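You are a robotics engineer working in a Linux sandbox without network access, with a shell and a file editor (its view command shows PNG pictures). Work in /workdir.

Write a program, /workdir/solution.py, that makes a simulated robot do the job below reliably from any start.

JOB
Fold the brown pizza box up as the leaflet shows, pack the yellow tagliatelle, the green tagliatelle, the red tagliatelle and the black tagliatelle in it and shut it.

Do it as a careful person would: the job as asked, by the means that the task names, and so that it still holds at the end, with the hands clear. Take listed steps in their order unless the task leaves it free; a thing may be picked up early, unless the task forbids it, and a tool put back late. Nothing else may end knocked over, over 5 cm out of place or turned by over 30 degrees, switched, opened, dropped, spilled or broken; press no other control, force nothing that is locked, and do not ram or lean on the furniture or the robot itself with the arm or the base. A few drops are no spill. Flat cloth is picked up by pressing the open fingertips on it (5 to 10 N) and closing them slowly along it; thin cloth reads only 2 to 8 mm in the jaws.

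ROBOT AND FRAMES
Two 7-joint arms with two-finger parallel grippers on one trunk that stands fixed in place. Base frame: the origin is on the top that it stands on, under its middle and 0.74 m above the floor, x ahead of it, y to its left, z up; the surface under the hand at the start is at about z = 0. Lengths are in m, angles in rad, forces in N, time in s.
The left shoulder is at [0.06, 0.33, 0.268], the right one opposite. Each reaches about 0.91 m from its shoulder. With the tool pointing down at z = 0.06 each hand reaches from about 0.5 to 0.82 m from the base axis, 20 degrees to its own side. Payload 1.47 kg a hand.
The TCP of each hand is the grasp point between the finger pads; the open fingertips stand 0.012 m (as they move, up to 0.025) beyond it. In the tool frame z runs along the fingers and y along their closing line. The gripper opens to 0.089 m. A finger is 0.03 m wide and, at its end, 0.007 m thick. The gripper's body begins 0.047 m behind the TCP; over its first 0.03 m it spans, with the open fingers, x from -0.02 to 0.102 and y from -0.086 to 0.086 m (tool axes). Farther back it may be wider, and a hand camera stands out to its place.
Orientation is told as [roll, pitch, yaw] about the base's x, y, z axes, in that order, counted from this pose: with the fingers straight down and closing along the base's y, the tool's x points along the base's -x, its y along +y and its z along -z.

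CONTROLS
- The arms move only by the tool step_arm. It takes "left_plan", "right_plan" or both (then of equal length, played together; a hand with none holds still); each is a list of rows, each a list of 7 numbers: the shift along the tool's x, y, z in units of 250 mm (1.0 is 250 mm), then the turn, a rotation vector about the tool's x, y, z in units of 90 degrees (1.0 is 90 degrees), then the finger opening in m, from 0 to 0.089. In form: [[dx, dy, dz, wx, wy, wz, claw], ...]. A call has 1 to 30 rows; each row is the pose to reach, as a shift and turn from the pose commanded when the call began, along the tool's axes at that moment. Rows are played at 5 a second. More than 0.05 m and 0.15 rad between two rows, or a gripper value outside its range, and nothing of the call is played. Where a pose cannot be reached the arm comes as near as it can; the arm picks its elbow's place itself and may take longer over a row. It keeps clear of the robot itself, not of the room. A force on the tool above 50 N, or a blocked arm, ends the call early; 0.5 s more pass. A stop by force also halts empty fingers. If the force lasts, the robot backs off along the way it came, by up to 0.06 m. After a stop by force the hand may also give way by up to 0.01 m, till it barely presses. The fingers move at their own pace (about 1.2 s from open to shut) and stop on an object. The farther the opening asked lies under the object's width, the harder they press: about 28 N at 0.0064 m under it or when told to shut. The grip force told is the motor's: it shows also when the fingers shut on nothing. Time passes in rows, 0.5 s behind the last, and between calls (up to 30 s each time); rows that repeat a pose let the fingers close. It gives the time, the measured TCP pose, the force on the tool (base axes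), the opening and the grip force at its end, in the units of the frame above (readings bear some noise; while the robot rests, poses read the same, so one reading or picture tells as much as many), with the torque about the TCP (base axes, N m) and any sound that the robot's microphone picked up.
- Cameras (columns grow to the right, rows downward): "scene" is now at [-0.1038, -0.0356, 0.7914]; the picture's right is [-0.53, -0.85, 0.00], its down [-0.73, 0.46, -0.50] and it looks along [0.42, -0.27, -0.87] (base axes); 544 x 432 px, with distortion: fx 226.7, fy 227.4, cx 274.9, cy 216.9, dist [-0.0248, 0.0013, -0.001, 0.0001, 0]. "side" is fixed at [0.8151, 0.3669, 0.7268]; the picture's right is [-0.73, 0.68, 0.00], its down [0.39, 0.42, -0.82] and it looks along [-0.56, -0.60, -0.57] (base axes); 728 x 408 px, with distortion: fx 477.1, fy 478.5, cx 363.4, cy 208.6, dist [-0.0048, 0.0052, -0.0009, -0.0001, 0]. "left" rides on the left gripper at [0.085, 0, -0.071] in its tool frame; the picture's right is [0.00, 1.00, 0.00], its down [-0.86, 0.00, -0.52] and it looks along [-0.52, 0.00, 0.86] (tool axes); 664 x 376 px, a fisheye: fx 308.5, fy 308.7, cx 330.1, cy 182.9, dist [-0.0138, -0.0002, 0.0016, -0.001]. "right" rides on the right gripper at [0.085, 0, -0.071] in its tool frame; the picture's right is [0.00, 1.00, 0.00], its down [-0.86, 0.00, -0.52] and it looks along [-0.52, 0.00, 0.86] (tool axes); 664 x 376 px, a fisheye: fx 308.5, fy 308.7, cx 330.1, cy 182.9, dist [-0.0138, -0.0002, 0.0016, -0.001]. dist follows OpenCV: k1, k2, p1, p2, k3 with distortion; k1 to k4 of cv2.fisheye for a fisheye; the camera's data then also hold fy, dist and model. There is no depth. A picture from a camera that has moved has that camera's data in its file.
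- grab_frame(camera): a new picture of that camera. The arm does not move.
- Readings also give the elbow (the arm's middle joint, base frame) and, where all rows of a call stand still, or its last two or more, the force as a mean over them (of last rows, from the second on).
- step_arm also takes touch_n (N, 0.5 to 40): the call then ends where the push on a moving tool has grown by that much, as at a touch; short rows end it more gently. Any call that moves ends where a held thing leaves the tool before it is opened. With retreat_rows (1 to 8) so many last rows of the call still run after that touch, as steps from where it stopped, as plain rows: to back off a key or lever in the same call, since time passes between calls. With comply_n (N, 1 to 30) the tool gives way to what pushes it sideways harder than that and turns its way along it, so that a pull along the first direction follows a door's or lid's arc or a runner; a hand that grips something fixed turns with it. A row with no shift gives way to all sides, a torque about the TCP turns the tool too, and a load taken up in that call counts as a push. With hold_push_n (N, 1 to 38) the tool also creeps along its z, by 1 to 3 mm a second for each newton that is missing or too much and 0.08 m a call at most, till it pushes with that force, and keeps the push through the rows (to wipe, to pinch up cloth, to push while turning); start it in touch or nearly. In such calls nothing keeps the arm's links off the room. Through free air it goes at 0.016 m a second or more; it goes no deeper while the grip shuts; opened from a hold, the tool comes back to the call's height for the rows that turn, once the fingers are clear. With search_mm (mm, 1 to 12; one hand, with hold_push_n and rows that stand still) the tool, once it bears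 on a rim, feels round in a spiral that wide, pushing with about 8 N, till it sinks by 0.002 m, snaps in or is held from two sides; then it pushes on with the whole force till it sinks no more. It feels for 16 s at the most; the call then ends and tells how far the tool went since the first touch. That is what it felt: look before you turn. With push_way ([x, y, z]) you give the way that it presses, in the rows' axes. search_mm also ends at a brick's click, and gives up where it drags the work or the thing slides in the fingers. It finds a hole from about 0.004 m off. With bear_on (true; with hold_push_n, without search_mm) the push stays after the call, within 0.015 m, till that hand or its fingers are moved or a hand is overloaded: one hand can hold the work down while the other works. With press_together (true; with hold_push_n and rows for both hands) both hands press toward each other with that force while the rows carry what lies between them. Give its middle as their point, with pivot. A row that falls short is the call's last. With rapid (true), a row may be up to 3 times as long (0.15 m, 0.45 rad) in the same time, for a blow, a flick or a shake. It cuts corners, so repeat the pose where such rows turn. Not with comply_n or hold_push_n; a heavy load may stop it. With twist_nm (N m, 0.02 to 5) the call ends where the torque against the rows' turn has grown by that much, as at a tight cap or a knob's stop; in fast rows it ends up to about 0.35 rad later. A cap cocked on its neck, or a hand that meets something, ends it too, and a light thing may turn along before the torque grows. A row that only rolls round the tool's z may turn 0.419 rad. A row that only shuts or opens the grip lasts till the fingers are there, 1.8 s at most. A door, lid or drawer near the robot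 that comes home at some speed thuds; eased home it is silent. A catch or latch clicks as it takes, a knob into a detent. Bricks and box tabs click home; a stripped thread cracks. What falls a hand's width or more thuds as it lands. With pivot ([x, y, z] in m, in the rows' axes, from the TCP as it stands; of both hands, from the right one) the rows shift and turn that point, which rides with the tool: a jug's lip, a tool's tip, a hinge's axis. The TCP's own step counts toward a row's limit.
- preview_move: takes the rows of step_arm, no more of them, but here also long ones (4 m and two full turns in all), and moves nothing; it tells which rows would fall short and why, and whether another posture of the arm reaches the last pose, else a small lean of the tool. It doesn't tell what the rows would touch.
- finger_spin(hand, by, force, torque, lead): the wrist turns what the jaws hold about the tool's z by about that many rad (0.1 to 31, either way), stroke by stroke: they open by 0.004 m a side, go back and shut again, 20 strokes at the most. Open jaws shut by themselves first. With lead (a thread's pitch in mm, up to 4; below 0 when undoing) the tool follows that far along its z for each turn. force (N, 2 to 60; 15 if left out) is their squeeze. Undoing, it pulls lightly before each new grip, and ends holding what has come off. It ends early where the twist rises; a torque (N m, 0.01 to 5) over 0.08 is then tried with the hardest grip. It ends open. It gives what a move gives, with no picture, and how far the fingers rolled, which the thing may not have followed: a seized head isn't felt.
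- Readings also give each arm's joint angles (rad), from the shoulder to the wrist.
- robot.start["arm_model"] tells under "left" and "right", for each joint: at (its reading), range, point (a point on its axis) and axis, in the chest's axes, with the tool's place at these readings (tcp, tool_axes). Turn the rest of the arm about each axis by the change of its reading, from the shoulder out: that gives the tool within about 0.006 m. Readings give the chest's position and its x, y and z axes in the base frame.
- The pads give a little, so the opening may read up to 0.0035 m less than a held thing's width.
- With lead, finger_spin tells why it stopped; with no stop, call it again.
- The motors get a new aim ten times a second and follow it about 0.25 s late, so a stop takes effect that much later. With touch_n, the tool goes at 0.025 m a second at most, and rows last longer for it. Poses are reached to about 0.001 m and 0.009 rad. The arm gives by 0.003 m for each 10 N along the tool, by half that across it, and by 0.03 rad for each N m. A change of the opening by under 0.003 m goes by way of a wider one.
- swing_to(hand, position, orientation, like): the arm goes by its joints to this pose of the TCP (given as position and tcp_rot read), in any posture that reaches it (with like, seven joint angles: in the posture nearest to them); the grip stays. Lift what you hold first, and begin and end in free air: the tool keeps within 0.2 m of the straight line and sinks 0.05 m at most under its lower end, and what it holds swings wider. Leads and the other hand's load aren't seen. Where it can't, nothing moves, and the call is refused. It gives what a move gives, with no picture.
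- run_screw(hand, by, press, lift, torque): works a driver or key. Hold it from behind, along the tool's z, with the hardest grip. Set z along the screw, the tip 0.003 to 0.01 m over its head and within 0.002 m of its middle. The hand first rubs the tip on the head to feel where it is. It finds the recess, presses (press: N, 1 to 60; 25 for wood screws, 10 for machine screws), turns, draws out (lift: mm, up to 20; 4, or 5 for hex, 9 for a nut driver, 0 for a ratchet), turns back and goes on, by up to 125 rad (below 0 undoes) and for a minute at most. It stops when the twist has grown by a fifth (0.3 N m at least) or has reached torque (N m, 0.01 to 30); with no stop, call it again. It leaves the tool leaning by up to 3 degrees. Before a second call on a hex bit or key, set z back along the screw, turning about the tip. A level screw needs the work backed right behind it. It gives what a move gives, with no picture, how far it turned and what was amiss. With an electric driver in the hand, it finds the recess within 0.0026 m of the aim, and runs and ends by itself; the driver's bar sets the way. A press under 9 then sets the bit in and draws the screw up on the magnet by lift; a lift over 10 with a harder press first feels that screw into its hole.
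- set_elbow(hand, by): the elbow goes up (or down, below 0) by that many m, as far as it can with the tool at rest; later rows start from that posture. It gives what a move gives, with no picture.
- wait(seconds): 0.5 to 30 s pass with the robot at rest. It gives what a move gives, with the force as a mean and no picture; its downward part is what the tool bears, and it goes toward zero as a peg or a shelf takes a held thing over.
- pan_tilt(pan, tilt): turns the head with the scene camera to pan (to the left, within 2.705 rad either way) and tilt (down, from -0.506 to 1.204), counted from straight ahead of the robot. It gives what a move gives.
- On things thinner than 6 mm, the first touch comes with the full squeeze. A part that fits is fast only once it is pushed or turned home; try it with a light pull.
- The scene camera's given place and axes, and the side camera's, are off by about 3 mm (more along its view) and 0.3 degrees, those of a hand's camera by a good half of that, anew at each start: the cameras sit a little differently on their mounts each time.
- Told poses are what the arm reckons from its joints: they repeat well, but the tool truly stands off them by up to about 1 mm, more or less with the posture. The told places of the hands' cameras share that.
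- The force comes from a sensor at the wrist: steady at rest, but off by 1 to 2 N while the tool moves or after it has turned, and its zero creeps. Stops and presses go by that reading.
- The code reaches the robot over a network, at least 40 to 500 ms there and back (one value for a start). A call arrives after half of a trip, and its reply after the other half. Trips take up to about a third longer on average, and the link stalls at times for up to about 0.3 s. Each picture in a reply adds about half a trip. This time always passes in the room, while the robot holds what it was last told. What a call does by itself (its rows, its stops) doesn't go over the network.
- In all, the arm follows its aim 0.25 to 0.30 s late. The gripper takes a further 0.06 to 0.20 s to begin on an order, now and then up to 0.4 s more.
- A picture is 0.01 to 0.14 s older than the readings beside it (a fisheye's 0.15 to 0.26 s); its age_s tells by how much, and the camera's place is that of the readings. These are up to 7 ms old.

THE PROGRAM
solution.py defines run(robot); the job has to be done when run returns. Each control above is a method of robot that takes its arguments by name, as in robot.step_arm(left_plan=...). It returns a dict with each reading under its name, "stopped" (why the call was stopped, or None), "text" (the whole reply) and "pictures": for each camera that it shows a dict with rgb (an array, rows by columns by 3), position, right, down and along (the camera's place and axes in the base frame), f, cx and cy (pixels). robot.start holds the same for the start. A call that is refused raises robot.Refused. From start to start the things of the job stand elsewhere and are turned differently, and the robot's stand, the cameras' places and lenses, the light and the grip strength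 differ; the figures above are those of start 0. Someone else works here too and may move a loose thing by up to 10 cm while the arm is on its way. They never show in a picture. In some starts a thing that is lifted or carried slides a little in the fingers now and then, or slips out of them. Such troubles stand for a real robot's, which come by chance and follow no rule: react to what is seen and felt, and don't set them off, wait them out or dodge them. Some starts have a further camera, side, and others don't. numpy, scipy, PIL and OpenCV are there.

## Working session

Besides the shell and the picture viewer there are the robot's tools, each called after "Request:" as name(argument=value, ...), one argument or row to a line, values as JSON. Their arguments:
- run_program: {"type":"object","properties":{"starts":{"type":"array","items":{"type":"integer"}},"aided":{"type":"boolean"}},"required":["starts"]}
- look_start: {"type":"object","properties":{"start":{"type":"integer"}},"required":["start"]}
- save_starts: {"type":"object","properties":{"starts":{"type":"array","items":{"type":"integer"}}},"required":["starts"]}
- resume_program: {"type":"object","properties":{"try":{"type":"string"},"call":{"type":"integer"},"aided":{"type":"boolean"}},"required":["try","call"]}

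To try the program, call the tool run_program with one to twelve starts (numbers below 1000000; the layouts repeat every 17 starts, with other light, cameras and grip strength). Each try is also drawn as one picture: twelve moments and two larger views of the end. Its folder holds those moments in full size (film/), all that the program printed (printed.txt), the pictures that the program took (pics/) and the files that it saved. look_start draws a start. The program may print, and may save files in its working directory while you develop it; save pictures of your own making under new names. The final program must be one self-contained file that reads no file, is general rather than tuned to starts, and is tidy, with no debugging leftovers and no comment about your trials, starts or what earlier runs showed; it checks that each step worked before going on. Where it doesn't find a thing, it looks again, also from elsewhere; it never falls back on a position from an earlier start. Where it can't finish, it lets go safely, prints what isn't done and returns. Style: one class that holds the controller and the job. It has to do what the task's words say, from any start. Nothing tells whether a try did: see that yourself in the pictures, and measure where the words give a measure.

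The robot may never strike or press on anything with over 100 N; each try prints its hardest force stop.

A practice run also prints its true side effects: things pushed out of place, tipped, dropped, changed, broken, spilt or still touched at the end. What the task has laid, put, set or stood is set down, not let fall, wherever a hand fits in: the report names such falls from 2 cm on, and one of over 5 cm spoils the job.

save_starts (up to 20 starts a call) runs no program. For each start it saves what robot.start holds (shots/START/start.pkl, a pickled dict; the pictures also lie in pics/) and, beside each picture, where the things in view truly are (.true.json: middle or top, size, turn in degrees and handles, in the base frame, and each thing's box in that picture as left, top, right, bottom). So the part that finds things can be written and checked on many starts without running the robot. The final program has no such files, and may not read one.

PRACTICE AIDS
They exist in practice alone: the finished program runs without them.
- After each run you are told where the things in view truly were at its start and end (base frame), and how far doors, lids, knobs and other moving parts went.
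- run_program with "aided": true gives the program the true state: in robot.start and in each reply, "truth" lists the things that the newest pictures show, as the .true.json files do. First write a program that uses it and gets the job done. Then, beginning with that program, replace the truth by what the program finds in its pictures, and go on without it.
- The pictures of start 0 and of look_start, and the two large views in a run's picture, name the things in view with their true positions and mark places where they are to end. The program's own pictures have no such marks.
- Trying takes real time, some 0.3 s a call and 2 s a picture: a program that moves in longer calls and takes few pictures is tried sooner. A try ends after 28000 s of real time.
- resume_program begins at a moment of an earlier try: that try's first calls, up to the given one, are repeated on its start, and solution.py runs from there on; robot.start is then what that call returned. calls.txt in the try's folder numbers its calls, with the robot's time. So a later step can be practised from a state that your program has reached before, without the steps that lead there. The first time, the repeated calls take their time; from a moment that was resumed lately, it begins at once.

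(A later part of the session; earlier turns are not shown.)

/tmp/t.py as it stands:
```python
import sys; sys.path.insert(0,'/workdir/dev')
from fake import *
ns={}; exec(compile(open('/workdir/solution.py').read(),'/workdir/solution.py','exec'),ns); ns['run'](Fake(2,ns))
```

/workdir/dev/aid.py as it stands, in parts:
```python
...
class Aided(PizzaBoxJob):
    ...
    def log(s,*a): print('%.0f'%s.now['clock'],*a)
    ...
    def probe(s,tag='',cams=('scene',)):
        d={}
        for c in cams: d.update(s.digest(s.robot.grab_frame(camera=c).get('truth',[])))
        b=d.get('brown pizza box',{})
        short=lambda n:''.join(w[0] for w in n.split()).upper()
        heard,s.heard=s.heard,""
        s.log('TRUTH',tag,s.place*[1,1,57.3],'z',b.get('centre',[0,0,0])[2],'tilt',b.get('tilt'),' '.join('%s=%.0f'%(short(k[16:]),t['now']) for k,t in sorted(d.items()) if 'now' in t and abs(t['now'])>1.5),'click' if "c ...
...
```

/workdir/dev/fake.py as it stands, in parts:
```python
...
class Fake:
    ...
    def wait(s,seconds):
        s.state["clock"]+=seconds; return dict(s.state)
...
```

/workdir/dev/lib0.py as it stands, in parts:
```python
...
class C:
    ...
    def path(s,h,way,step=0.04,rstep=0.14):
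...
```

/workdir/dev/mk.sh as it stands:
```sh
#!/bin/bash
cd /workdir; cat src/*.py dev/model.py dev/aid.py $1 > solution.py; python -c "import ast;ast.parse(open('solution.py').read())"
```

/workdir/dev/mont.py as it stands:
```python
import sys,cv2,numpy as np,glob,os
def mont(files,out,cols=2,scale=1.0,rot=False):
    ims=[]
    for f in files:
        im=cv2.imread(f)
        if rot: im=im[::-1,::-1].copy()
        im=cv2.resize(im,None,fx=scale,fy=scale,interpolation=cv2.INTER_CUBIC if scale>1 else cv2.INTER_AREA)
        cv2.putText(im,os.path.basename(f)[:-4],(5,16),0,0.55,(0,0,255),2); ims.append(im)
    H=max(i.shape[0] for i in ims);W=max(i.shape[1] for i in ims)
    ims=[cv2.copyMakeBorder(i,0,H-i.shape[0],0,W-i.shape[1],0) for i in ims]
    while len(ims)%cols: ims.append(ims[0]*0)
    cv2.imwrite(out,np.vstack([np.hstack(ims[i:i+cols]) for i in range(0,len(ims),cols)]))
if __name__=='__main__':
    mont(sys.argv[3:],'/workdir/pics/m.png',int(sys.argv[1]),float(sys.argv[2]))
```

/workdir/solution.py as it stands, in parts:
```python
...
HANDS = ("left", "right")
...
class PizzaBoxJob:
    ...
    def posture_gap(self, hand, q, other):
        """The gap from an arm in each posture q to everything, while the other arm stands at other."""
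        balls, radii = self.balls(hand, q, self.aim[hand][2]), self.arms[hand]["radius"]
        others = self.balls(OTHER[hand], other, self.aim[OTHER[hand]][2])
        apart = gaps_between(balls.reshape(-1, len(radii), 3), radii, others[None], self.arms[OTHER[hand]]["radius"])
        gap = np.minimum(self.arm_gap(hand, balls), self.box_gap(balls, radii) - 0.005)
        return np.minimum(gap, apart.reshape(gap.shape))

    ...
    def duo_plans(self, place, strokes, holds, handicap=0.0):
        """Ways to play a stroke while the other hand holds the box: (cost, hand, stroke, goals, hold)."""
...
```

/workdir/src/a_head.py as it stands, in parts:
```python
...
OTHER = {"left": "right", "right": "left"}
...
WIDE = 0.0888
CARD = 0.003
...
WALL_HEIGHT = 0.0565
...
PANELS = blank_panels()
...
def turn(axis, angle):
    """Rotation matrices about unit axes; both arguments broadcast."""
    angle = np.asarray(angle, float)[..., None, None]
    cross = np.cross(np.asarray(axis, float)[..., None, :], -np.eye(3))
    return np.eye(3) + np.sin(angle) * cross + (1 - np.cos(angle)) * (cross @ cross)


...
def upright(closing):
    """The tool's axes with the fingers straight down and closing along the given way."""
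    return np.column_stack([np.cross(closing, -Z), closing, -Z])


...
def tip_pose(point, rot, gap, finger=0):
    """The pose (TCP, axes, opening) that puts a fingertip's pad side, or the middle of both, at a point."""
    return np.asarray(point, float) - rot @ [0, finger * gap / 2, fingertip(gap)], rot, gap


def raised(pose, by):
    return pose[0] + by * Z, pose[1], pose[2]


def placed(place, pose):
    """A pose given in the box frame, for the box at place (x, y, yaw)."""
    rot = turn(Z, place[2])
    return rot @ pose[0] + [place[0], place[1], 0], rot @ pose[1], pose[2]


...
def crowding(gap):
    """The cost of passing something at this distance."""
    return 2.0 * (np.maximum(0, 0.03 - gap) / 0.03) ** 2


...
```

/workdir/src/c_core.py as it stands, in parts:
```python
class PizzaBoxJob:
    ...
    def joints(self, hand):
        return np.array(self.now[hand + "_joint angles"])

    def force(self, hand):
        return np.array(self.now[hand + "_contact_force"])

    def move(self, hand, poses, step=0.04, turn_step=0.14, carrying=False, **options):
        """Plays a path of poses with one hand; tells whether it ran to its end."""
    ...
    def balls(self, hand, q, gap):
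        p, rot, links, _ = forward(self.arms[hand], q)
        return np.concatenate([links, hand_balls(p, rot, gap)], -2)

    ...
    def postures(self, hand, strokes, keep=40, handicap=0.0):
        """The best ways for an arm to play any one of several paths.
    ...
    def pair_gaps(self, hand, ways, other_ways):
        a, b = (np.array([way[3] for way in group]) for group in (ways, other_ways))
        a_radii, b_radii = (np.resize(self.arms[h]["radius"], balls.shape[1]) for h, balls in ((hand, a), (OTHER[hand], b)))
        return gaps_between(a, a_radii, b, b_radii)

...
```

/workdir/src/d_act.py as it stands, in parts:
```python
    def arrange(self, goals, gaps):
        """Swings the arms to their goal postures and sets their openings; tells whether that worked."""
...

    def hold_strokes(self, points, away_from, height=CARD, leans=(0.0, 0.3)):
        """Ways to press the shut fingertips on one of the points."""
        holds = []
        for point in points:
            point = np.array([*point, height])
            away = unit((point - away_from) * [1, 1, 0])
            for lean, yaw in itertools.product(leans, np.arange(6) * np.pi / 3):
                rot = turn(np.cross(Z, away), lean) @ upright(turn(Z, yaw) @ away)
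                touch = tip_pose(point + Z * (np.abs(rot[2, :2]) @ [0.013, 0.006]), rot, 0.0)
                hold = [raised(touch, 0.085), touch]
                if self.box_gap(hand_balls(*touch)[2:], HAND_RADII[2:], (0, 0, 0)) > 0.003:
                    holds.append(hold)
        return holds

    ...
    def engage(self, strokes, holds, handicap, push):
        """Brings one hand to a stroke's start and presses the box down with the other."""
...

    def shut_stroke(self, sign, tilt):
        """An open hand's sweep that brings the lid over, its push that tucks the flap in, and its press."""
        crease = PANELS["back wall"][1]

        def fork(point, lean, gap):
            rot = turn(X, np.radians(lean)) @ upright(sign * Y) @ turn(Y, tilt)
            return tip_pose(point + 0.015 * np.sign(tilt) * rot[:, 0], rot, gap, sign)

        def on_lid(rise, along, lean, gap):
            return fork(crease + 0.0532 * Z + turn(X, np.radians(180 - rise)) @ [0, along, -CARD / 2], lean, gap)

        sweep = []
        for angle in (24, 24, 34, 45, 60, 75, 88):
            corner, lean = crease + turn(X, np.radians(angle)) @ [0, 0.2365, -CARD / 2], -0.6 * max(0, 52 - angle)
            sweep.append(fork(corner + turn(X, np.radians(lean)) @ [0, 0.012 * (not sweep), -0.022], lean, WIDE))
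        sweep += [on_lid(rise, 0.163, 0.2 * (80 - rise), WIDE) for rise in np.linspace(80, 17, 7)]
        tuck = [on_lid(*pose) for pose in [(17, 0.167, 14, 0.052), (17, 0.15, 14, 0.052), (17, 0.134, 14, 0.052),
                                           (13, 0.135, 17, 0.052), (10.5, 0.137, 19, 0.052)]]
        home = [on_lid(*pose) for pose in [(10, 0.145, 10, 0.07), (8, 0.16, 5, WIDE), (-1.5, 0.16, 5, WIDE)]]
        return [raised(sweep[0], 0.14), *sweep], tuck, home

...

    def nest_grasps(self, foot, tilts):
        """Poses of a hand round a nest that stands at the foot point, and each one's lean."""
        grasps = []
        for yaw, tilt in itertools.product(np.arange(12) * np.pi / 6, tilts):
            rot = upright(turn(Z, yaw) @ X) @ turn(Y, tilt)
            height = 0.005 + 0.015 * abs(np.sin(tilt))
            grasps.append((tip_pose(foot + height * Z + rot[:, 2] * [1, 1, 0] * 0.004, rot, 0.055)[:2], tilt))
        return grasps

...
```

View /workdir/pics/m.png

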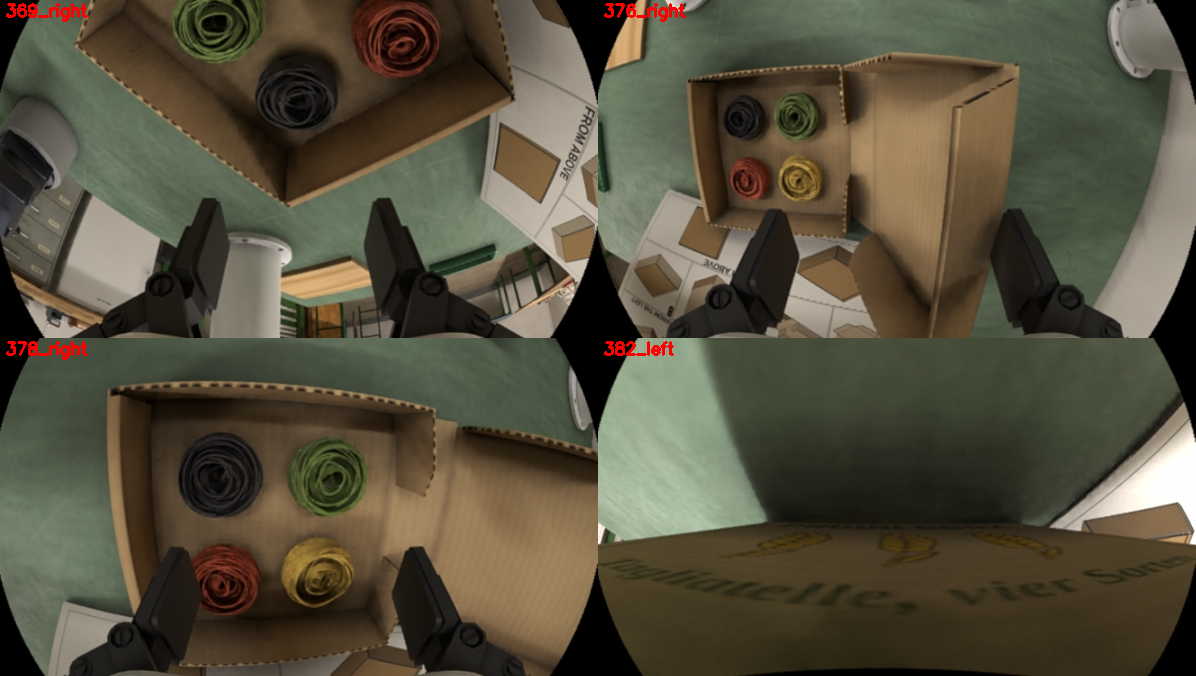

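```bash
cd /workdir && python - <<'E'
s=open('src/d_act.py').read()
a=s.index('    def shut_stroke(self'); b=s.index('    def nest_grasps(')
new='''    def lid_point(self, rise, along):
        """The point on the lid's outside, so far from its hinge, when it stands by rise (degrees) over the box."""
        return PANELS["back wall"][1] + 0.0532 * Z + turn(X, np.radians(180 - rise)) @ [0, along, -CARD / 2]

    def sweep_stroke(self, yaw, lean):
        """A shut hand's sweep that takes the leaning lid from behind and brings it over the box."""
        def touching(point, normal, lean):
            rot = turn(X, -lean) @ upright(turn(Z, yaw) @ X)
            return tip_pose(point + rot[:, :2] @ (np.tanh(6 * normal @ rot[:, :2]) * [0.015, 0.007]), rot, 0.0)

        stroke = []
        for t in np.radians([20, 20, 32, 45, 60, 75, 88]):
            corner, slant = PANELS["back wall"][1] + turn(X, t) @ [0, 0.2365, -CARD / 2], max(0.6 * (0.9 - t), 0)
            stroke.append(touching(corner + turn(X, -slant) @ [0, 0.012 * (not stroke), -0.022], Y, slant))
        for rise, along in zip(np.linspace(78, 35, 5), np.linspace(0.155, 0.1, 5)):
            stroke.append(touching(self.lid_point(rise, along), turn(X, np.radians(90 - rise)) @ Y, lean * (78 - rise) / 43))
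        return [raised(stroke[0], 0.13), *stroke]

    def tuck_stroke(self, sign, tilt):
        """An open hand's poses, one fingertip on the lid, while the other one tucks the flap in."""
        stroke = []
        for rise, along, lean, gap in [(35, 0.166, 9, WIDE), (26, 0.166, 12, WIDE), (17, 0.167, 14, WIDE),
                                       (17, 0.167, 14, 0.052), (17, 0.15, 14, 0.052), (17, 0.134, 14, 0.052),
                                       (13, 0.135, 17, 0.052), (10.5, 0.137, 19, 0.052), (10, 0.145, 10, 0.07),
                                       (8, 0.16, 5, WIDE), (-1.5, 0.16, 5, WIDE)]:
            rot = turn(X, np.radians(lean)) @ upright(sign * Y) @ turn(Y, tilt)
            stroke.append(tip_pose(self.lid_point(rise, along) + 0.015 * np.sign(tilt) * rot[:, 0], rot, gap, sign))
        return [raised(stroke[0], 0.04), *stroke]

    def stop_stroke(self, sign, lean, roll):
        """An open hand's poses that stand its fingers behind the back wall."""
        rot = turn(X, -lean) @ upright(sign * X) @ turn(X, roll)
        stop = tip_pose([0, 0.0985 + 0.015 * np.cos(lean), 0.032], rot, 0.07)
        back = (stop[0] + 0.025 * Y, rot, 0.07)
        return [raised(back, 0.07), back, stop]

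    def take_turn(self, hand, strokes, gap):
        """Brings a hand to the start of one of the strokes while the other one stays where it is."""
        other = OTHER[hand]
        strokes = [[placed(self.place, pose) for pose in stroke] for stroke in strokes]
        ways = self.postures(hand, strokes, 30)
        if ways:
            still = self.balls(other, self.joints(other), self.aim[other][2])
            gaps = self.pair_gaps(hand, ways, [(0, 0, None, still)])[:, 0]
            costs = np.where(gaps > 0, [way[0] for way in ways] + crowding(gaps), np.inf)
            for k in np.argsort(costs)[:4]:
                self.log("turn", hand, costs[k], ways[k][1], gaps[k])
                if costs[k] < np.inf and self.arrange({hand: ways[k][2], other: self.joints(other)}, {hand: gap}):
                    return strokes[ways[k][1]]
        return None

    def shut_lid(self):
        strokes = [self.sweep_stroke(yaw, lean) for yaw in np.arange(8) * np.pi / 4 for lean in (0.2, 0.5)]
        standing, self.folds = self.folds, {**self.folds, "back wall": 90, "lid": 55}
        holds = self.hold_strokes([(0, -0.0935)], 0.05 * Y, WALL_HEIGHT, (0.3, 0.55, 0.8))
        leaning, self.folds = self.folds, standing
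        rear, which = self.engage(strokes, holds, 0.0, -12 * Z)
        if rear is None:
            return False
        front, sweep = OTHER[rear], [placed(self.place, pose) for pose in strokes[which]]
        for part in (sweep[1:8], sweep[8:]):
            self.move(rear, part, step=0.02)
            self.probe("sweep", (rear,))
        self.folds = leaning
        self.move(front, [raised(self.touch, 0.004), (self.touch[0] - 0.05 * self.touch[1][:, 2], *self.touch[1:])])
        tuck = self.take_turn(front, [self.tuck_stroke(sign, tilt) for sign in (1, -1) for tilt in np.linspace(-0.5, 0.5, 5)], WIDE)
        if tuck is None:
            return False
        self.move(front, tuck[1:3], step=0.02)
        self.probe("taken", (front,))
        self.move(rear, [(self.aim[rear][0] - 0.04 * self.aim[rear][1][:, 2], *self.aim[rear][1:])])
        self.move(front, tuck[3:4], step=0.02)
        self.folds["lid"] = 73
        stop = self.take_turn(rear, [self.stop_stroke(sign, lean, 0) for sign in (1, -1) for lean in (0.2, 0.45, 0.7)], 0.07)
        if stop is None:
            return False
        self.move(rear, stop[1:], step=0.02)
        self.probe("stop", (rear,))
        for pose in tuck[4:]:
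            self.move(front, [pose], step=0.008)
            self.log(self.force(front), self.force(rear))
            self.probe("", (front, rear))
        self.move(front, [raised(tuck[-1], 0.08)])
        self.move(rear, stop[1::-1])
        return True

'''
open('src/d_act.py','w').write(s[:a]+new+s[b:])
E
cat > dev/x4.py <<'E'
def run(robot):
    j=Aided(robot,(0.51,-0.165,-94)); j.place=np.array([0.298,-0.074,0.136])
    j.folds={k:88 for k in PANELS if 'side' in k or 'ear' in k or 'wing' in k or k in('front wall','wall top','inner wall')}
    j.folds.update({'back wall':31,'lid':5,'lid flap':66})
    j.shut_lid(); j.probe('shut',('scene','side')); j.now=robot.wait(seconds=30); j.probe('shut',('left','right'))
E
dev/mk.sh dev/x4.py; OMP_NUM_THREADS=1 python /tmp/t.py | grep -v "press\|TRUTH\|edge" | head -12
```

```text
0 plan 3.28 left 6 [ 0.    -0.111  0.084]
2 plan 3.3 left 8 [ 0.    -0.111  0.084]
2 plan 3.34 left 7 [ 0.    -0.111  0.084]
2 plan 3.37 left 9 [ 0.    -0.111  0.084]
```

```bash
cd /workdir && cat > /tmp/t2.py <<'E'
import sys; sys.path.insert(0,'/workdir/dev')
from fake import *
ns={}; exec(compile(open('/workdir/solution.py').read(),'/workdir/solution.py','exec'),ns); globals().update({k:v for k,v in ns.items() if k[0]!='_'})
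j=Aided(Fake(2,ns),(0.51,-0.165,-94)); j.folds={k:88 for k in PANELS if 'side' in k or 'ear' in k or 'wing' in k or k in('front wall','wall top','inner wall')}
j.folds.update({'back wall':31,'lid':5,'lid flap':66})
for h in HANDS: j.aim[h]=(*j.aim[h][:2],0.0)
for place in [(0.299,-0.081,0.133),(0.28,-0.15,0),(0.27,-0.02,0),(0.27,0.03,0.2),(0.27,-0.1,-0.3),(0.26,-0.1,0.3)]:
    j.place=np.array(place)
    strokes = [j.sweep_stroke(yaw, lean) for yaw in np.arange(8) * np.pi / 4 for lean in (0.2, 0.5)]
    standing, j.folds = j.folds, {**j.folds, "back wall": 90, "lid": 55}
    holds = j.hold_strokes([(0, -0.0935)], 0.05 * Y, WALL_HEIGHT, (0.0,0.3, 0.55, 0.8)); j.folds=standing
    P=lambda S:[[placed(j.place,p) for p in s] for s in S]
    print(place,len(holds),'sweep',[(round(float(w[0]),2),int(w[1])) for w in j.postures('left',P(strokes),3)],'hold',[(round(float(w[0]),2),int(w[1])) for w in j.postures('right',P(holds),3)])
    for c,h,w,g,ho in j.duo_plans(j.place,strokes,holds)[:2]:
        print('  ',round(c,2),h,w,ho,g,[j.posture_gap(k,g[k],g[OTHER[k]]) for k in HANDS])
    for h in HANDS:
        print('   tuck',h,[(round(float(w[0]),2),int(w[1])) for w in j.postures(h,P([j.tuck_stroke(sign, tilt) for sign in (1, -1) for tilt in np.linspace(-0.5, 0.5, 5)]),3)])
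E
OMP_NUM_THREADS=1 python /tmp/t2.py
```

```text
(0.299, -0.081, 0.133) 10 sweep [(2.16, 7), (2.24, 8), (2.28, 6)] hold [(1.0, 8), (1.02, 7), (1.06, 9)]
   3.16 left 7 8 {'left': array([-0.968, -0.534,  0.599,  2.611, -2.484, -1.191,  0.15 ]), 'right': array([-0.298, -0.488,  0.232,  2.79 ,  0.94 ,  1.267,  1.35 ])} [np.float64(0.027905757960801678), np.float64(0.07109767078861379)]
   3.24 left 8 8 {'left': array([-0.747, -0.491,  0.441,  2.611, -2.557, -1.136,  1.05 ]), 'right': array([-0.298, -0.488,  0.232,  2.79 ,  0.94 ,  1.267,  1.35 ])} [np.float64(0.03284505307236661), np.float64(0.07109767078861379)]
   tuck left [(0.2, 3), (0.23, 4), (0.26, 2)]
   tuck right [(0.57, 6), (0.64, 6), (0.8, 3)]
(0.28, -0.15, 0) 10 sweep [(1.94, 0), (2.01, 1), (2.19, 6)] hold [(1.43, 0), (1.48, 1), (1.51, 5)]
   3.37 left 0 0 {'left': array([-0.663, -0.374,  0.665,  2.474, -2.497, -1.078, -1.95 ]), 'right': array([-0.144, -0.135, -0.195,  2.575, -2.541, -0.987,  1.35 ])} [np.float64(0.04388327197317939), np.float64(0.07109767071439041)]
   3.44 left 1 0 {'left': array([-0.663, -0.374,  0.665,  2.474, -2.497, -1.078, -1.95 ]), 'right': array([-0.144, -0.135, -0.195,  2.575, -2.541, -0.987,  1.35 ])} [np.float64(0.04388327197317939), np.float64(0.07109767071439041)]
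   tuck left [(0.24, 2), (0.24, 3), (0.31, 1)]
   tuck right [(0.46, 5), (0.53, 5), (0.9, 4)]
(0.27, -0.02, 0) 10 sweep [] hold [(1.65, 0), (1.66, 3), (1.67, 9)]
   tuck left [(0.21, 2), (0.29, 4), (0.3, 3)]
   tuck right [(0.59, 5), (0.61, 5), (0.78, 6)]
(0.27, 0.03, 0.2) 10 sweep [] hold [(0.88, 2), (0.93, 3), (0.98, 9)]
   tuck left [(0.24, 3), (0.37, 4), (0.45, 1)]
   tuck right [(0.59, 6), (0.65, 5), (0.71, 7)]
(0.27, -0.1, -0.3) 10 sweep [(0.51, 8), (0.6, 9), (0.65, 10)] hold []
   tuck left [(0.21, 3), (0.23, 4), (0.29, 2)]
   tuck right [(1.05, 5), (1.11, 5), (1.43, 4)]
(0.26, -0.1, 0.3) 10 sweep [] hold [(0.86, 7), (0.89, 8), (0.92, 9)]
   tuck left [(0.24, 2), (0.27, 3), (0.3, 1)]
   tuck right [(0.51, 5), (0.57, 5), (0.8, 3)]
```

```bash
cd /workdir && python - <<'E'
s=open('src/d_act.py').read()
s=s.replace('''    def sweep_stroke(self, yaw, lean):''','''    def sweep_stroke(self, yaw, side):''')
s=s.replace('''            rot = turn(X, -lean) @ upright(turn(Z, yaw) @ X)
            return tip_pose(point + rot''','''            rot = turn(X, -lean) @ turn(Y, side) @ upright(turn(Z, yaw) @ X)
            return tip_pose(point + rot''')
s=s.replace("lean * (78 - rise) / 43","0.25 * (78 - rise) / 43")
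s=s.replace("[self.sweep_stroke(yaw, lean) for yaw in np.arange(8) * np.pi / 4 for lean in (0.2, 0.5)]","[self.sweep_stroke(yaw, side) for yaw in np.arange(8) * np.pi / 4 for side in (-0.5, -0.25, 0, 0.25, 0.5)]")
s=s.replace('''            for lean, yaw in itertools.product(leans, np.arange(6) * np.pi / 3):
                rot = turn(np.cross(Z, away), lean) @ upright(turn(Z, yaw) @ away)''','''            for lean, side, yaw in itertools.product(leans, sides, np.arange(6) * np.pi / 3):
                rot = turn(np.cross(Z, away), lean) @ turn(away, side) @ upright(turn(Z, yaw) @ away)''')
s=s.replace("height=CARD, leans=(0.0, 0.3)):","height=CARD, leans=(0.0, 0.3), sides=(0.0,)):")
s=s.replace("WALL_HEIGHT, (0.3, 0.55, 0.8))","WALL_HEIGHT, (0.15, 0.35, 0.55), (-0.35, 0, 0.35))")
open('src/d_act.py','w').write(s)
t=open('/tmp/t2.py').read()
t=t.replace("for lean in (0.2, 0.5)]","for lean in (-0.5,-0.25,0,0.25, 0.5)]").replace("(0.0,0.3, 0.55, 0.8))","(0.15, 0.35, 0.55), (-0.35, 0, 0.35))")
open('/tmp/t2.py','w').write(t)
E
dev/mk.sh dev/x4.py; OMP_NUM_THREADS=1 python /tmp/t2.py | grep -v tuck | cut -c1-200;  OMP_NUM_THREADS=1 python /tmp/t.py | grep -v "press\|TRUTH\|edge" | head -8
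```

```text
(0.299, -0.081, 0.133) 6 sweep [(0.68, 19), (0.79, 24), (0.86, 29)] hold [(0.43, 0), (0.68, 0), (0.69, 0)]
   1.1 left 19 0 {'left': array([-0.314, -0.461,  0.238,  2.567,  0.396,  1.56 , -2.55 ]), 'right': array([-0.363, -0.249,  0.471,  2.495,  0.615,  1.365,  1.65 ])} [np.float64(0.04043654991819584), n
   1.22 left 24 0 {'left': array([ 0.003, -0.494, -0.053,  2.594,  0.311,  1.538, -1.65 ]), 'right': array([-0.363, -0.249,  0.471,  2.495,  0.615,  1.365,  1.65 ])} [np.float64(0.04372390645174804), 
(0.28, -0.15, 0) 6 sweep [(0.53, 24), (0.64, 29), (0.65, 19)] hold [(0.51, 0), (0.53, 0), (0.65, 0)]
   1.04 left 24 0 {'left': array([-0.04 , -0.341,  0.213,  2.466,  0.43 ,  1.505, -1.65 ]), 'right': array([-1.053, -0.595,  0.846,  2.606,  0.735,  1.628,  1.35 ])} [np.float64(0.04373080411534317), 
   1.15 left 29 0 {'left': array([ 0.422, -0.346, -0.215,  2.478,  0.33 ,  1.451, -0.75 ]), 'right': array([-1.053, -0.595,  0.846,  2.606,  0.735,  1.628,  1.35 ])} [np.float64(0.03400914227601553), 
(0.27, -0.02, 0) 6 sweep [(0.52, 24), (0.69, 34), (0.7, 29)] hold [(0.59, 0), (0.67, 0), (0.93, 0)]
   1.11 left 24 0 {'left': array([-0.366, -0.368,  0.158,  2.478,  0.223,  1.601, -1.95 ]), 'right': array([-0.7  , -0.659,  0.916,  2.624,  1.008,  1.553,  1.65 ])} [np.float64(0.031179615777312417),
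   1.28 left 34 0 {'left': array([-0.612, -0.426,  0.392,  2.481,  0.29 ,  1.647, -0.45 ]), 'right': array([-0.7  , -0.659,  0.916,  2.624,  1.008,  1.553,  1.65 ])} [np.float64(0.03800929773825314), 
(0.27, 0.03, 0.2) 6 sweep [] hold [(0.61, 0), (0.72, 0), (0.88, 3)]
(0.27, -0.1, -0.3) 6 sweep [(0.49, 23), (0.52, 22), (0.53, 28)] hold [(1.74, 0), (1.78, 0), (1.83, 0)]
   2.22 left 23 0 {'left': array([-0.232, -0.209,  0.335,  2.308,  0.333,  1.372, -1.95 ]), 'right': array([ 1.338, -0.354, -1.337,  2.544, -2.789, -0.895, -1.05 ])} [np.float64(0.043776153569114025),
   2.26 left 22 0 {'left': array([ 0.076, -0.419,  0.026,  2.532,  0.372,  1.125, -1.95 ]), 'right': array([ 1.338, -0.354, -1.337,  2.544, -2.789, -0.895, -1.05 ])} [np.float64(0.04385091537459223), 
(0.26, -0.1, 0.3) 6 sweep [(1.84, 19), (2.28, 24), (2.65, 4)] hold [(0.45, 0), (0.55, 0), (0.68, 0)]
   2.28 left 19 0 {'left': array([ 0.188, -0.242, -0.235,  2.624, -2.757, -1.209,  0.75 ]), 'right': array([ 0.285, -0.245, -0.146,  2.517,  0.425,  1.358,  1.65 ])} [np.float64(0.0284049501282042), n
   2.73 left 24 0 {'left': array([ 0.459, -0.314, -0.45 ,  2.639, -2.803, -1.198,  1.65 ]), 'right': array([ 0.285, -0.245, -0.146,  2.517,  0.425,  1.358,  1.65 ])} [np.float64(0.02389688799934802), 
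0 plan 1.13 left 19 [ 0.008 -0.105  0.083]
22 turn right inf 6 -0.020227333813905717
22 turn right inf 6 -0.020226776883006097
22 turn right inf 3 -0.02020007586479187
22 turn right inf 4 -0.010266332566738128
```

```bash
cd /workdir && python - <<'E'
s=open('src/d_act.py').read()
s=s.replace("def take_turn(self, hand, strokes, gap):","def take_turn(self, hand, strokes, gap, shared=7):")
s=s.replace("gaps = self.pair_gaps(hand, ways, [(0, 0, None, still)])[:, 0]","gaps = self.pair_gaps(hand, [(*way[:3], way[3][:shared * len(still)]) for way in ways], [(0, 0, None, still)])[:, 0]")
s=s.replace("for tilt in np.linspace(-0.5, 0.5, 5)], WIDE)","for tilt in np.linspace(-0.5, 0.5, 5)], WIDE, 2)")
s=s.replace("np.linspace(0.155, 0.1, 5)","np.linspace(0.155, 0.08, 5)")
s=s.replace("self.move(rear, [(self.aim[rear][0] - 0.04 * self.aim[rear][1][:, 2], *self.aim[rear][1:])])","self.move(rear, [(self.aim[rear][0] + turn(Z, self.place[2]) @ [0, 0.08, 0.02], *self.aim[rear][1:])])")
open('src/d_act.py','w').write(s)
E
dev/mk.sh dev/x4.py;  OMP_NUM_THREADS=1 python /tmp/t.py | grep -v "press\|TRUTH\|edge" | head -8
```

```text
0 plan 1.14 left 19 [ 0.008 -0.105  0.083]
22 turn right 2.866006987956547 4 5.0564706325535724e-06
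30 turn left 0.7918701380486817 3 0.06317425572872162
35 [ 0  0 25] [ 0  0 25]
37 [ 0  0 25] [ 0  0 25]
38 [ 0  0 25] [ 0  0 25]
39 [ 0  0 25] [ 0  0 25]
39 [ 0  0 25] [ 0  0 25]
```

Request:
resume_program(
  try="041_start2",
  call=304,
  aided=true,
)

```text
start 2: the program ran to its end; ended at 653 s after 57 calls; force stops 0; side effects: none; picture: runs/042_start2/film.png
truly, at the start (base frame, m): brown pizza box middle [0.11, -0.165, 0.002], turned 2.0 degrees; yellow tagliatelle middle [0.391, -0.491, 0.014], turned 91.0 degrees; brown pizza box inside top [0.11, -0.163, 0.003], turned 2.0 degrees; green tagliatelle middle [0.557, -0.528, 0.014], turned 1.0 degrees; red tagliatelle middle [0.14, -0.466, 0.026], turned 175.0 degrees; black tagliatelle middle [0.147, -0.554, 0.026], turned -145.0 degrees; leaflet middle [0.51, -0.165, 0.133], turned -94.0 degrees; brown pizza box right back ear middle [0.224, -0.038, 0.002], turned to 0.0 degrees (shut 90.0, open 0.0); brown pizza box right side middle [0.228, -0.161, 0.002], turned to 0.0 degrees (shut 90.0, open 0.0); pasta board middle [0.093, -0.514, 0.006], turned -85.0 degrees; brown pizza box right lid wing middle [0.21, 0.083, 0.002], turned to 0.0 degrees (shut 90.0, open 0.0); brown pizza box right front ear middle [0.232, -0.283, 0.002], turned to -0.0 degrees (shut 90.0, open 0.0); brown pizza box back wall middle [0.106, -0.041, 0.002], turned to -0.0 degrees (shut 90.0, open 0.0); crumb tray middle [0.37, -0.62, 0.01], turned -3.0 degrees; brown pizza box lid middle [0.102, 0.077, 0.002], turned to 0.0 degrees (shut 90.0, open 0.0)
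truly, at the end (base frame, m): brown pizza box middle [0.298, -0.077, 0.002], turned 8.0 degrees; brown pizza box wall top middle [0.311, -0.17, 0.055], turned to 79.9 degrees (shut 90.0, open 0.0); brown pizza box back wall middle [0.286, 0.02, 0.028], turned to 87.7 degrees (shut 90.0, open 0.0); brown pizza box inner wall middle [0.31, -0.166, 0.03], turned to 99.2 degrees (shut 90.0, open 0.0); brown pizza box front wall middle [0.311, -0.173, 0.028], turned to 89.6 degrees (shut 90.0, open 0.0); brown pizza box lid flap middle [0.31, -0.162, 0.028], turned to 86.1 degrees (shut 90.0, open 0.0); brown pizza box right back ear middle [0.348, 0.023, 0.028], turned to 89.8 degrees (shut 90.0, open 0.0); brown pizza box right front ear middle [0.373, -0.162, 0.028], turned to 89.6 degrees (shut 90.0, open 0.0); brown pizza box lid middle [0.298, -0.07, 0.052], turned to 93.8 degrees (shut 90.0, open 0.0); brown pizza box left lid wing middle [0.211, -0.085, 0.031], turned to 89.1 degrees (shut 90.0, open 0.0); brown pizza box left side middle [0.208, -0.089, 0.028], turned to 89.5 degrees (shut 90.0, open 0.0); brown pizza box right lid wing middle [0.384, -0.062, 0.031], turned to 89.2 degrees (shut 90.0, open 0.0); brown pizza box right side middle [0.389, -0.065, 0.028], turned to 89.5 degrees (shut 90.0, open 0.0); leaflet middle [0.51, -0.165, 0.133], turned -94.0 degrees; pasta board middle [0.094, -0.514, 0.006], turned -85.0 degrees
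truly, parts that move: brown pizza box right back ear turns from 90 (shut) to 0 (open) degrees: 0 at the start, 0 to 90 on the way, 89.8 at the end; brown pizza box right side turns from 90 (shut) to 0 (open) degrees: 0 at the start, 0 to 89.5 on the way, 89.5 at the end; brown pizza box right lid wing turns from 90 (shut) to 0 (open) degrees: 0 at the start, 0 to 89.3 on the way, 89.2 at the end; brown pizza box right front ear turns from 90 (shut) to 0 (open) degrees: -0 at the start, -0 to 89.6 on the way, 89.6 at the end; brown pizza box back wall turns from 90 (shut) to 0 (open) degrees: -0 at the start, -0 to 90.5 on the way, 87.7 at the end; brown pizza box lid turns from 90 (shut) to 0 (open) degrees: 0 at the start, 0 to 93.8 on the way, 93.8 at the end; brown pizza box wall top turns from 90 (shut) to 0 (open) degrees: 80 at the start, 79.9 to 80 on the way, 79.9 at the end; brown pizza box inner wall turns from 90 (shut) to 0 (open) degrees: 99.1 at the start, 99.1 to 99.2 on the way, 99.2 at the end
557 plan 1.39 left 39 [ 0.008 -0.105  0.083]
570 press right [ 0.6 -0.8  0.2]
571 press right [-0.4 -0.6  2.6]
572 press right [-1.2  0.2  9.6]
573 press right [-0.2 -1.4  9.5]
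579 TRUTH sweep [ 0.298 -0.074  7.66 ] z 0.002 tilt 0 FW=90 IW=99 LLW=89 LS=89 L=18 LF=66 RFE=90 RLW=89 RS=89 WT=80  (28s)
583 TRUTH sweep [ 0.298 -0.074  7.645] z 0.002 tilt 0 BW=90 FW=90 IW=99 LLW=89 L=53 LF=66 RBE=90 RFE=90 RLW=89 WT=80  (35s)
584 turn right 0.4428828885594109 6 0.043169116318225856
593 TRUTH taken [ 0.298 -0.074  7.742] z 0.002 tilt 0 BW=90 FW=90 IW=99 LLW=89 L=63 LF=66 RBE=90 RFE=90 RLW=89 WT=80  (50s)
596 turn left 0.8594758740287095 0 0.13205150151252748
602 TRUTH stop [ 0.298 -0.074  7.798] z 0.002 tilt 0 BW=90 FW=90 IW=99 LBE=90 LLW=89 L=72 LF=66 RBE=90 RFE=90 WT=80  (66s)
605 [ 0.7 -0.8  0.7] [-0.8  0.3  0.1]
605 TRUTH  [ 0.298 -0.074  7.783] z 0.002 tilt 0 BW=90 FW=90 IW=99 LBE=90 LLW=89 L=73 LF=66 RBE=90 RFE=90 RLW=89 WT=80  (73s)
607 [ 0.5 -1.5  0.9] [-0.9  0.1 -0.1]
607 TRUTH  [ 0.298 -0.074  7.688] z 0.002 tilt 0 BW=89 FW=90 IW=99 LBE=90 LLW=89 L=74 LF=66 RBE=90 RFE=90 RLW=89 WT=80  (79s)
608 [ 1.5 -3.1  1.4] [-1.3  2.7  0.4]
608 TRUTH  [ 0.298 -0.074  7.681] z 0.002 tilt 0 BW=86 FW=90 IW=99 LBE=89 LLW=89 L=77 LF=91 RBE=89 RFE=90 RLW=89 WT=80  (85s)
610 [ 1.4 -1.2  1.1] [-1.6  1.3 -0.2]
610 TRUTH  [ 0.298 -0.075  7.735] z 0.002 tilt 0 BW=86 FW=90 IW=99 LBE=89 LLW=89 L=80 LF=92 RBE=89 RFE=90 RLW=89 WT=80  (92s)
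612 [ 0.1 -0.2  1.3] [-0.8  0.3  0.2]
612 TRUTH  [ 0.298 -0.075  7.726] z 0.002 tilt 0 BW=87 FW=90 IW=99 LBE=89 LLW=89 LS=89 L=83 LF=92 RBE=89 RFE=90 WT=80  (97s)
614 [0.3 0.5 1.7] [-0.8  0.2  0. ]
614 TRUTH  [ 0.298 -0.076  7.712] z 0.002 tilt 0 BW=87 FW=90 IW=99 LBE=89 LLW=89 LS=89 L=83 LF=92 RBE=89 RFE=90 WT=80  (102s)
616 [ 0.6 -0.6  0.6] [-0.7  0.   0. ]
616 TRUTH  [ 0.298 -0.077  7.617] z 0.002 tilt 0 BW=87 FW=90 IW=99 LBE=89 LLW=89 LS=89 L=85 LF=92 RBE=89 RFE=90 WT=80  (109s)
618 [ 0.4 -0.6  1.9] [-0.7  0.   0. ]
618 TRUTH  [ 0.298 -0.077  7.675] z 0.002 tilt 0 BW=88 FW=90 IW=99 LBE=90 LLW=89 LS=90 L=94 LF=86 RBE=90 RFE=90 WT=80  (116s)
621 TRUTH shut [ 0.298 -0.077  7.675] z 0.002 tilt 0 BW=88 FW=90 IW=99 LBE=90 LLW=89 LS=90 L=94 LF=86 RBE=90 RFE=90 RLW=89 RS=90 WT=80  (121s)
653 TRUTH shut [ 0.298 -0.077  7.675] z 0.002 tilt 0 BW=88 FW=90 IW=99 LLW=89 LS=90 L=94 LF=86 RBE=90 RFE=90 RLW=89 RS=90 WT=80  (148s)
```

```bash
cd /workdir; ls runs/042_start2/pics/*.png | tail -16 | tr '\n' ' '; P=$(ls runs/042_start2/pics/*.png | tail -14); python dev/mont.py 2 0.8 $(ls runs/042_start2/pics/*_right.png | sed -n '4p;6p') $(ls runs/042_start2/pics/*.png | tail -2)
```

```text
runs/042_start2/pics/393_right.png runs/042_start2/pics/394_left.png runs/042_start2/pics/396_right.png runs/042_start2/pics/397_left.png runs/042_start2/pics/399_right.png runs/042_start2/pics/400_left.png runs/042_start2/pics/402_right.png runs/042_start2/pics/403_left.png runs/042_start2/pics/405_right.png runs/042_start2/pics/406_left.png runs/042_start2/pics/409_right.png runs/042_start2/pics/410_left.png runs/042_start2/pics/413_scene.png runs/042_start2/pics/414_side.png runs/042_start2/pics/416_left.png runs/042_start2/pics/417_right.png 
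```

View /workdir/pics/m.png

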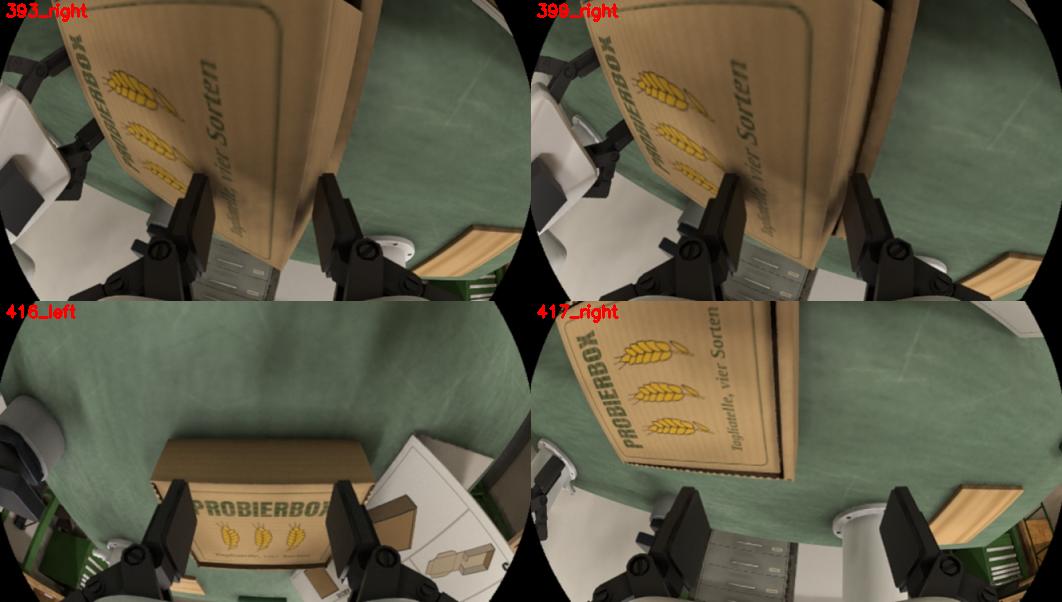

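```bash
cd /workdir && cp -r src dev/src_v3 && for r in 029 030 031; do echo == $r; sed -n '/^def run/,$p' runs/${r}_start2/solution.py; cut -c1-170 runs/${r}_start2/printed.txt | grep -v "press\|edge\|floor" | tail -22; done; sed -n 140,170p runs/032_start2/calls.txt | tr '\n' ';'
```

```text
== 029
def run(robot):
    j=Aided(robot,(0.51,-0.165,-94)); j.place=np.array([0.271,-0.021,0.0233]); j.folds={'right side':86,'left side':88}
    for n,st in (('right front ear',0),('right back ear',1),('left back ear',0),('left front ear',1)):
        j.fold_ear(n,163,st); j.folds[n]=84; j.probe(n)
    j.slide((0.28,-0.02,0.17),[((s*0.0916,y),s*X) for y in(-0.02,0.02) for s in(1,-1)]); j.probe('slid',('scene',))
    j.roll_front(); j.probe('end',('scene','right'))
230 TRUTH slid [ 0.28  -0.02   9.622] z 0.002 tilt 0 LBE=82 LFE=85 LS=86 RBE=82 RFE=82 RS=86  (163s)
230 plan 2.78 right 1 [0.02  0.072 0.027]
250 arc 0.003 [  1.9 -14.7  11.9] [-3.2  7.7 34.7]
258 curl [ 1.5 -2.9  2.8] 0.0624
258 TRUTH curl [ 0.281 -0.022  9.39 ] z 0.001 tilt 0 FW=51 IW=82 LBE=82 LFE=85 LS=86 RBE=82 RFE=83 RS=85 WT=15  (203s)
260 rise [ 1.8 -3.9  3. ] 0.0504
260 TRUTH rise [ 0.281 -0.022  9.476] z 0.001 tilt 0 FW=90 IW=60 LBE=82 LFE=90 LS=85 RBE=82 RFE=90 RS=84 WT=7  (207s)
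263 35 [ 1.2 -5.6  8.2] 0.0372
263 TRUTH 35 [ 0.281 -0.022  9.475] z 0.001 tilt 0 FW=91 IW=106 LBE=82 LFE=96 LS=85 RBE=82 RFE=94 RS=84 WT=13  (214s)
265 75 [-1.  -5.2 17.4] 0.0252
265 TRUTH 75 [ 0.281 -0.022  9.448] z 0.001 tilt 0 FW=90 IW=119 LBE=82 LFE=90 LS=86 RBE=82 RFE=90 RS=86 WT=31  (220s)
268 home [ 3.4 -3.2  5.4] 0.0128
268 TRUTH home [ 0.281 -0.022  9.476] z 0.001 tilt 0 FW=90 IW=123 LBE=82 LFE=90 LS=87 RBE=82 RFE=90 RS=87 WT=50  (229s)
269 down [ 1.3 -7.9 11.1] 0.0105
269 TRUTH down [ 0.281 -0.022  9.476] z 0.001 tilt 0 FW=90 IW=122 LBE=82 LFE=90 LS=88 RBE=82 RFE=90 RS=88 WT=55  (233s)
270 down [  1.3 -10.5  15.4] 0.0092
270 TRUTH down [ 0.281 -0.022  9.309] z 0.001 tilt 0 FW=90 IW=121 LBE=82 LFE=90 LS=88 RBE=82 RFE=90 RS=88 WT=59  (236s)
271 down [ -2.8 -14.   25.8] 0.0092
271 TRUTH down [ 0.281 -0.022  9.309] z 0.001 tilt 0 FW=90 IW=120 LBE=82 LFE=90 LS=88 RBE=82 RFE=90 RS=88 WT=60  (241s)
275 left [ 0.6 -0.9  0.3] 0.0244
275 TRUTH left [ 0.281 -0.023  9.436] z 0.001 tilt 0 FW=52 IW=71 LBE=81 LFE=86 LS=88 RBE=82 RFE=84 RS=86 WT=31  (250s)
277 TRUTH end [ 0.281 -0.022  9.368] z 0.002 tilt 0 FW=52 IW=71 LBE=81 LFE=86 LS=88 RBE=82 RFE=84 RS=86 WT=31  (255s)
== 030
def run(robot):
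    j=Aided(robot,(0.51,-0.165,-94)); j.place=np.array([0.281,-0.022,np.radians(9.45)]); place=j.place.copy(); hand='right'
    sign=1 if j.aim[hand][1][:,1]@Y>0 else -1
    R=upright(sign*Y); print(R[:,0],j.joints(hand))
    def P(tilt,z,gap,x=0.0):
        rot=R@turn(Y,np.radians(tilt))
        return placed(place,tip_pose(np.array([0,-0.0932,z/1000])+R[:,0]*x,rot,gap/1000))
    def play(path,tag):
        j.move(hand,path,step=0.008,turn_step=0.1)
        j.log(tag,j.force(hand),j.now[hand+'_opening'],j.now[hand+'_moment'],(j.pose(hand)[0]-j.aim[hand][0])*1000,j.now['text'][-60:] if 'click' in j.now['text'] else ''); j.probe('',(hand,))
    play([P(0,24,12),P(0,24,12),P(20,28,12,0.01),P(45,30,12,0.03)],'tilt'); print(j.joints(hand))
    for z in (25,22,19,16,13,10,8):
        play([P(45,z,12,0.03)],z)
        if j.force(hand)[2]>36 or 'click' in j.heard: break
    j.probe('',('scene','side'))
    play([P(45,30,12,0.03)],'up')
    play([P(45,30,30,0.03)]*3,'open')
[1. 0. 0.] [-0.449 -0.307  1.3    2.751  0.574  0.55   0.169]
272 tilt [-4.8 -3.8  2.1] 0.0141 [-0.1, 0.16, 0.13] [-4.381 -1.325 -2.951] 
272 TRUTH  [ 0.286 -0.024 10.967] z 0.001 tilt 0 FW=90 IW=122 LBE=81 LFE=90 LS=88 RBE=82 RFE=90 RS=88 WT=50  (11s)
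[ 0.709 -0.113  0.199  2.906 -2.066  0.538  2.721]
274 25 [-2.1 -4.9  6. ] 0.0141 [-0.13, 0.08, 0.12] [-2.481 -0.725 -0.351] 
274 TRUTH  [ 0.286 -0.024 11.297] z 0.001 tilt 0 FW=90 IW=122 LBE=81 LFE=90 LS=88 RBE=82 RFE=90 RS=88 WT=51  (15s)
275 22 [-1.2 -5.6  8. ] 0.0141 [-0.15, 0.05, 0.16] [-1.481 -0.525  0.149] 
275 TRUTH  [ 0.286 -0.024 11.297] z 0.001 tilt 0 FW=90 IW=121 LBE=81 LFE=90 LS=88 RBE=82 RFE=90 RS=88 WT=51  (18s)
276 19 [-2.5 -7.9 15.6] 0.0141 [-0.22, 0.22, 0.12] [-1.481 -0.525  2.349] 
276 TRUTH  [ 0.286 -0.024 11.296] z 0.001 tilt 0 FW=90 IW=121 LBE=81 LFE=90 LS=88 RBE=82 RFE=90 RS=88 WT=52  (22s)
277 16 [-3.4 -9.6 22.7] 0.0141 [-0.36, 0.5, 0.14] [-1.681 -0.325  4.349] 
277 TRUTH  [ 0.286 -0.024 11.296] z 0.001 tilt 0 FW=90 IW=118 LBE=81 LFE=90 LS=88 RBE=82 RFE=90 RS=88 WT=56  (26s)
279 13 [ -4.4 -11.8  30.6] 0.0145 [-0.56, 0.76, 0.08] [-1.381 -0.325  6.549] 
279 TRUTH  [ 0.286 -0.024 11.296] z 0.001 tilt 0 FW=90 IW=112 LBE=81 LFE=90 LS=88 RBE=82 RFE=90 RS=88 WT=62  (30s)
280 10 [ -5.6 -13.5  36.4] 0.0147 [-0.64, 0.91, 0.04] [-1.481  0.475  8.449] 
280 TRUTH  [ 0.286 -0.024 11.296] z 0.001 tilt 0 FW=90 IW=103 LBE=81 LFE=90 LS=88 RBE=82 RFE=90 RS=88 WT=70  (33s)
280 TRUTH  [ 0.286 -0.024 11.296] z 0.001 tilt 0 FW=90 IW=103 LBE=81 LFE=90 LS=88 RBE=82 RFE=90 RS=88 WT=70  (36s)
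284 up [ 1.1 -3.6  0.3] 0.012 [-0.1, 0.04, 0.1] [-1.881 -1.425 -3.451] 
284 TRUTH  [ 0.286 -0.024 11.131] z 0.002 tilt 1 FW=90 IW=118 LBE=81 LFE=90 LS=88 RBE=82 RFE=90 RS=88 WT=58  (42s)
286 open [1.3 1.4 1.8] 0.03 [-0.01, 0.04, 0.09] [-0.941  0.648 -1.389] 
286 TRUTH  [ 0.286 -0.024 11.231] z 0.001 tilt 0 FW=89 IW=105 LBE=81 LFE=90 LS=88 RBE=82 RFE=90 RS=88 WT=54  (46s)
== 031
def run(robot):
    j=Aided(robot,(0.51,-0.165,-94)); hand='right'
    p,R,g=j.pose(hand); print(j.force(hand))
    j.place=np.array([0.286,-0.024,0.197]); inward=turn(Z,0.197)@Y
    def go(d,gap,tag):
        p,R,_=j.aim[hand]
        if d is None: j.now=robot.wait(seconds=gap)
        else: j.move(hand,[(p+d,R,gap)])
        j.log(tag,j.force(hand),j.now[hand+'_opening'],j.now[hand+'_grasp_force'],'CLICK' if 'click' in j.now['text'] else ''); j.probe('',(hand,))
    go(None,6,'dwell')
    go(-0.0015*Z-0.002*inward,0.012,'more')
    go(-0.0015*Z-0.001*inward,0.012,'more')
    go(None,6,'dwell')
    go(0*Z,0.007,'tight')
    go(0*Z,0.0,'shut')
    go(None,4,'dwell')
[ -5.6 -13.5  36.4]
287 dwell [ -3.2 -13.   34. ] 0.0151 9.7 
287 TRUTH  [ 0.286 -0.024 11.413] z 0.001 tilt 0 FW=90 IW=103 LBE=81 LS=88 RBE=82 RS=88 WT=70  (12s)
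288 more [ -3.  -10.4  37.5] 0.0151 9.1 
288 TRUTH  [ 0.286 -0.024 11.413] z 0.001 tilt 0 FW=90 IW=102 LBE=81 LS=88 RBE=82 RS=88 WT=71  (16s)
290 more [-5.1 -9.6 40.5] 0.0151 9.1 
290 TRUTH  [ 0.286 -0.024 11.413] z 0.001 tilt 0 FW=90 IW=102 LBE=81 LS=88 RBE=82 RS=88 WT=71  (19s)
297 dwell [-4.3 -9.  38.9] 0.0151 9.1 
297 TRUTH  [ 0.286 -0.023 11.425] z 0.001 tilt 0 FW=90 IW=102 LBE=81 LS=88 RBE=82 RS=88 WT=71  (31s)
298 tight [-4.9 -9.  38.2] 0.0151 21.2 
298 TRUTH  [ 0.286 -0.023 11.424] z 0.001 tilt 0 FW=90 IW=102 LBE=81 LS=88 RBE=82 RS=88 WT=71  (36s)
300 shut [-2.4 -9.1 38.7] 0.0151 20.6 
300 TRUTH  [ 0.286 -0.023 11.515] z 0.001 tilt 0 FW=90 IW=102 LBE=81 LS=88 RBE=82 RS=88 WT=71  (40s)
305 dwell [-1.8 -9.5 38.5] 0.0145 20.8 
305 TRUTH  [ 0.286 -0.023 11.71 ] z 0.001 tilt 0 FW=90 IW=104 LBE=81 LS=88 RBE=82 RS=88 WT=70  (50s)
140 257.8 s grab_frame;141 259.9 s step_arm;142 260.1 s grab_frame;143 262.8 s step_arm;144 263.0 s grab_frame;145 264.8 s step_arm;146 265.0 s grab_frame;147 267.6 s step_arm;148 272.2 s step_arm;149 274.0 s step_arm;150 274.2 s grab_frame;151 275.8 s step_arm;152 276.1 s grab_frame;153 278.5 s step_arm;154 278.7 s grab_frame;155 280.2 s step_arm;156 280.4 s grab_frame;157 282.4 s step_arm;158 282.6 s grab_frame;159 284.1 s step_arm;160 284.2 s grab_frame;161 285.7 s step_arm;162 285.9 s grab_frame;163 290.8 s wait;164 291.1 s grab_frame;165 292.7 s step_arm;166 292.9 s grab_frame;167 295.6 s step_arm;168 295.9 s grab_frame;169 301.7 s step_arm;170 301.9 s grab_frame;
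```

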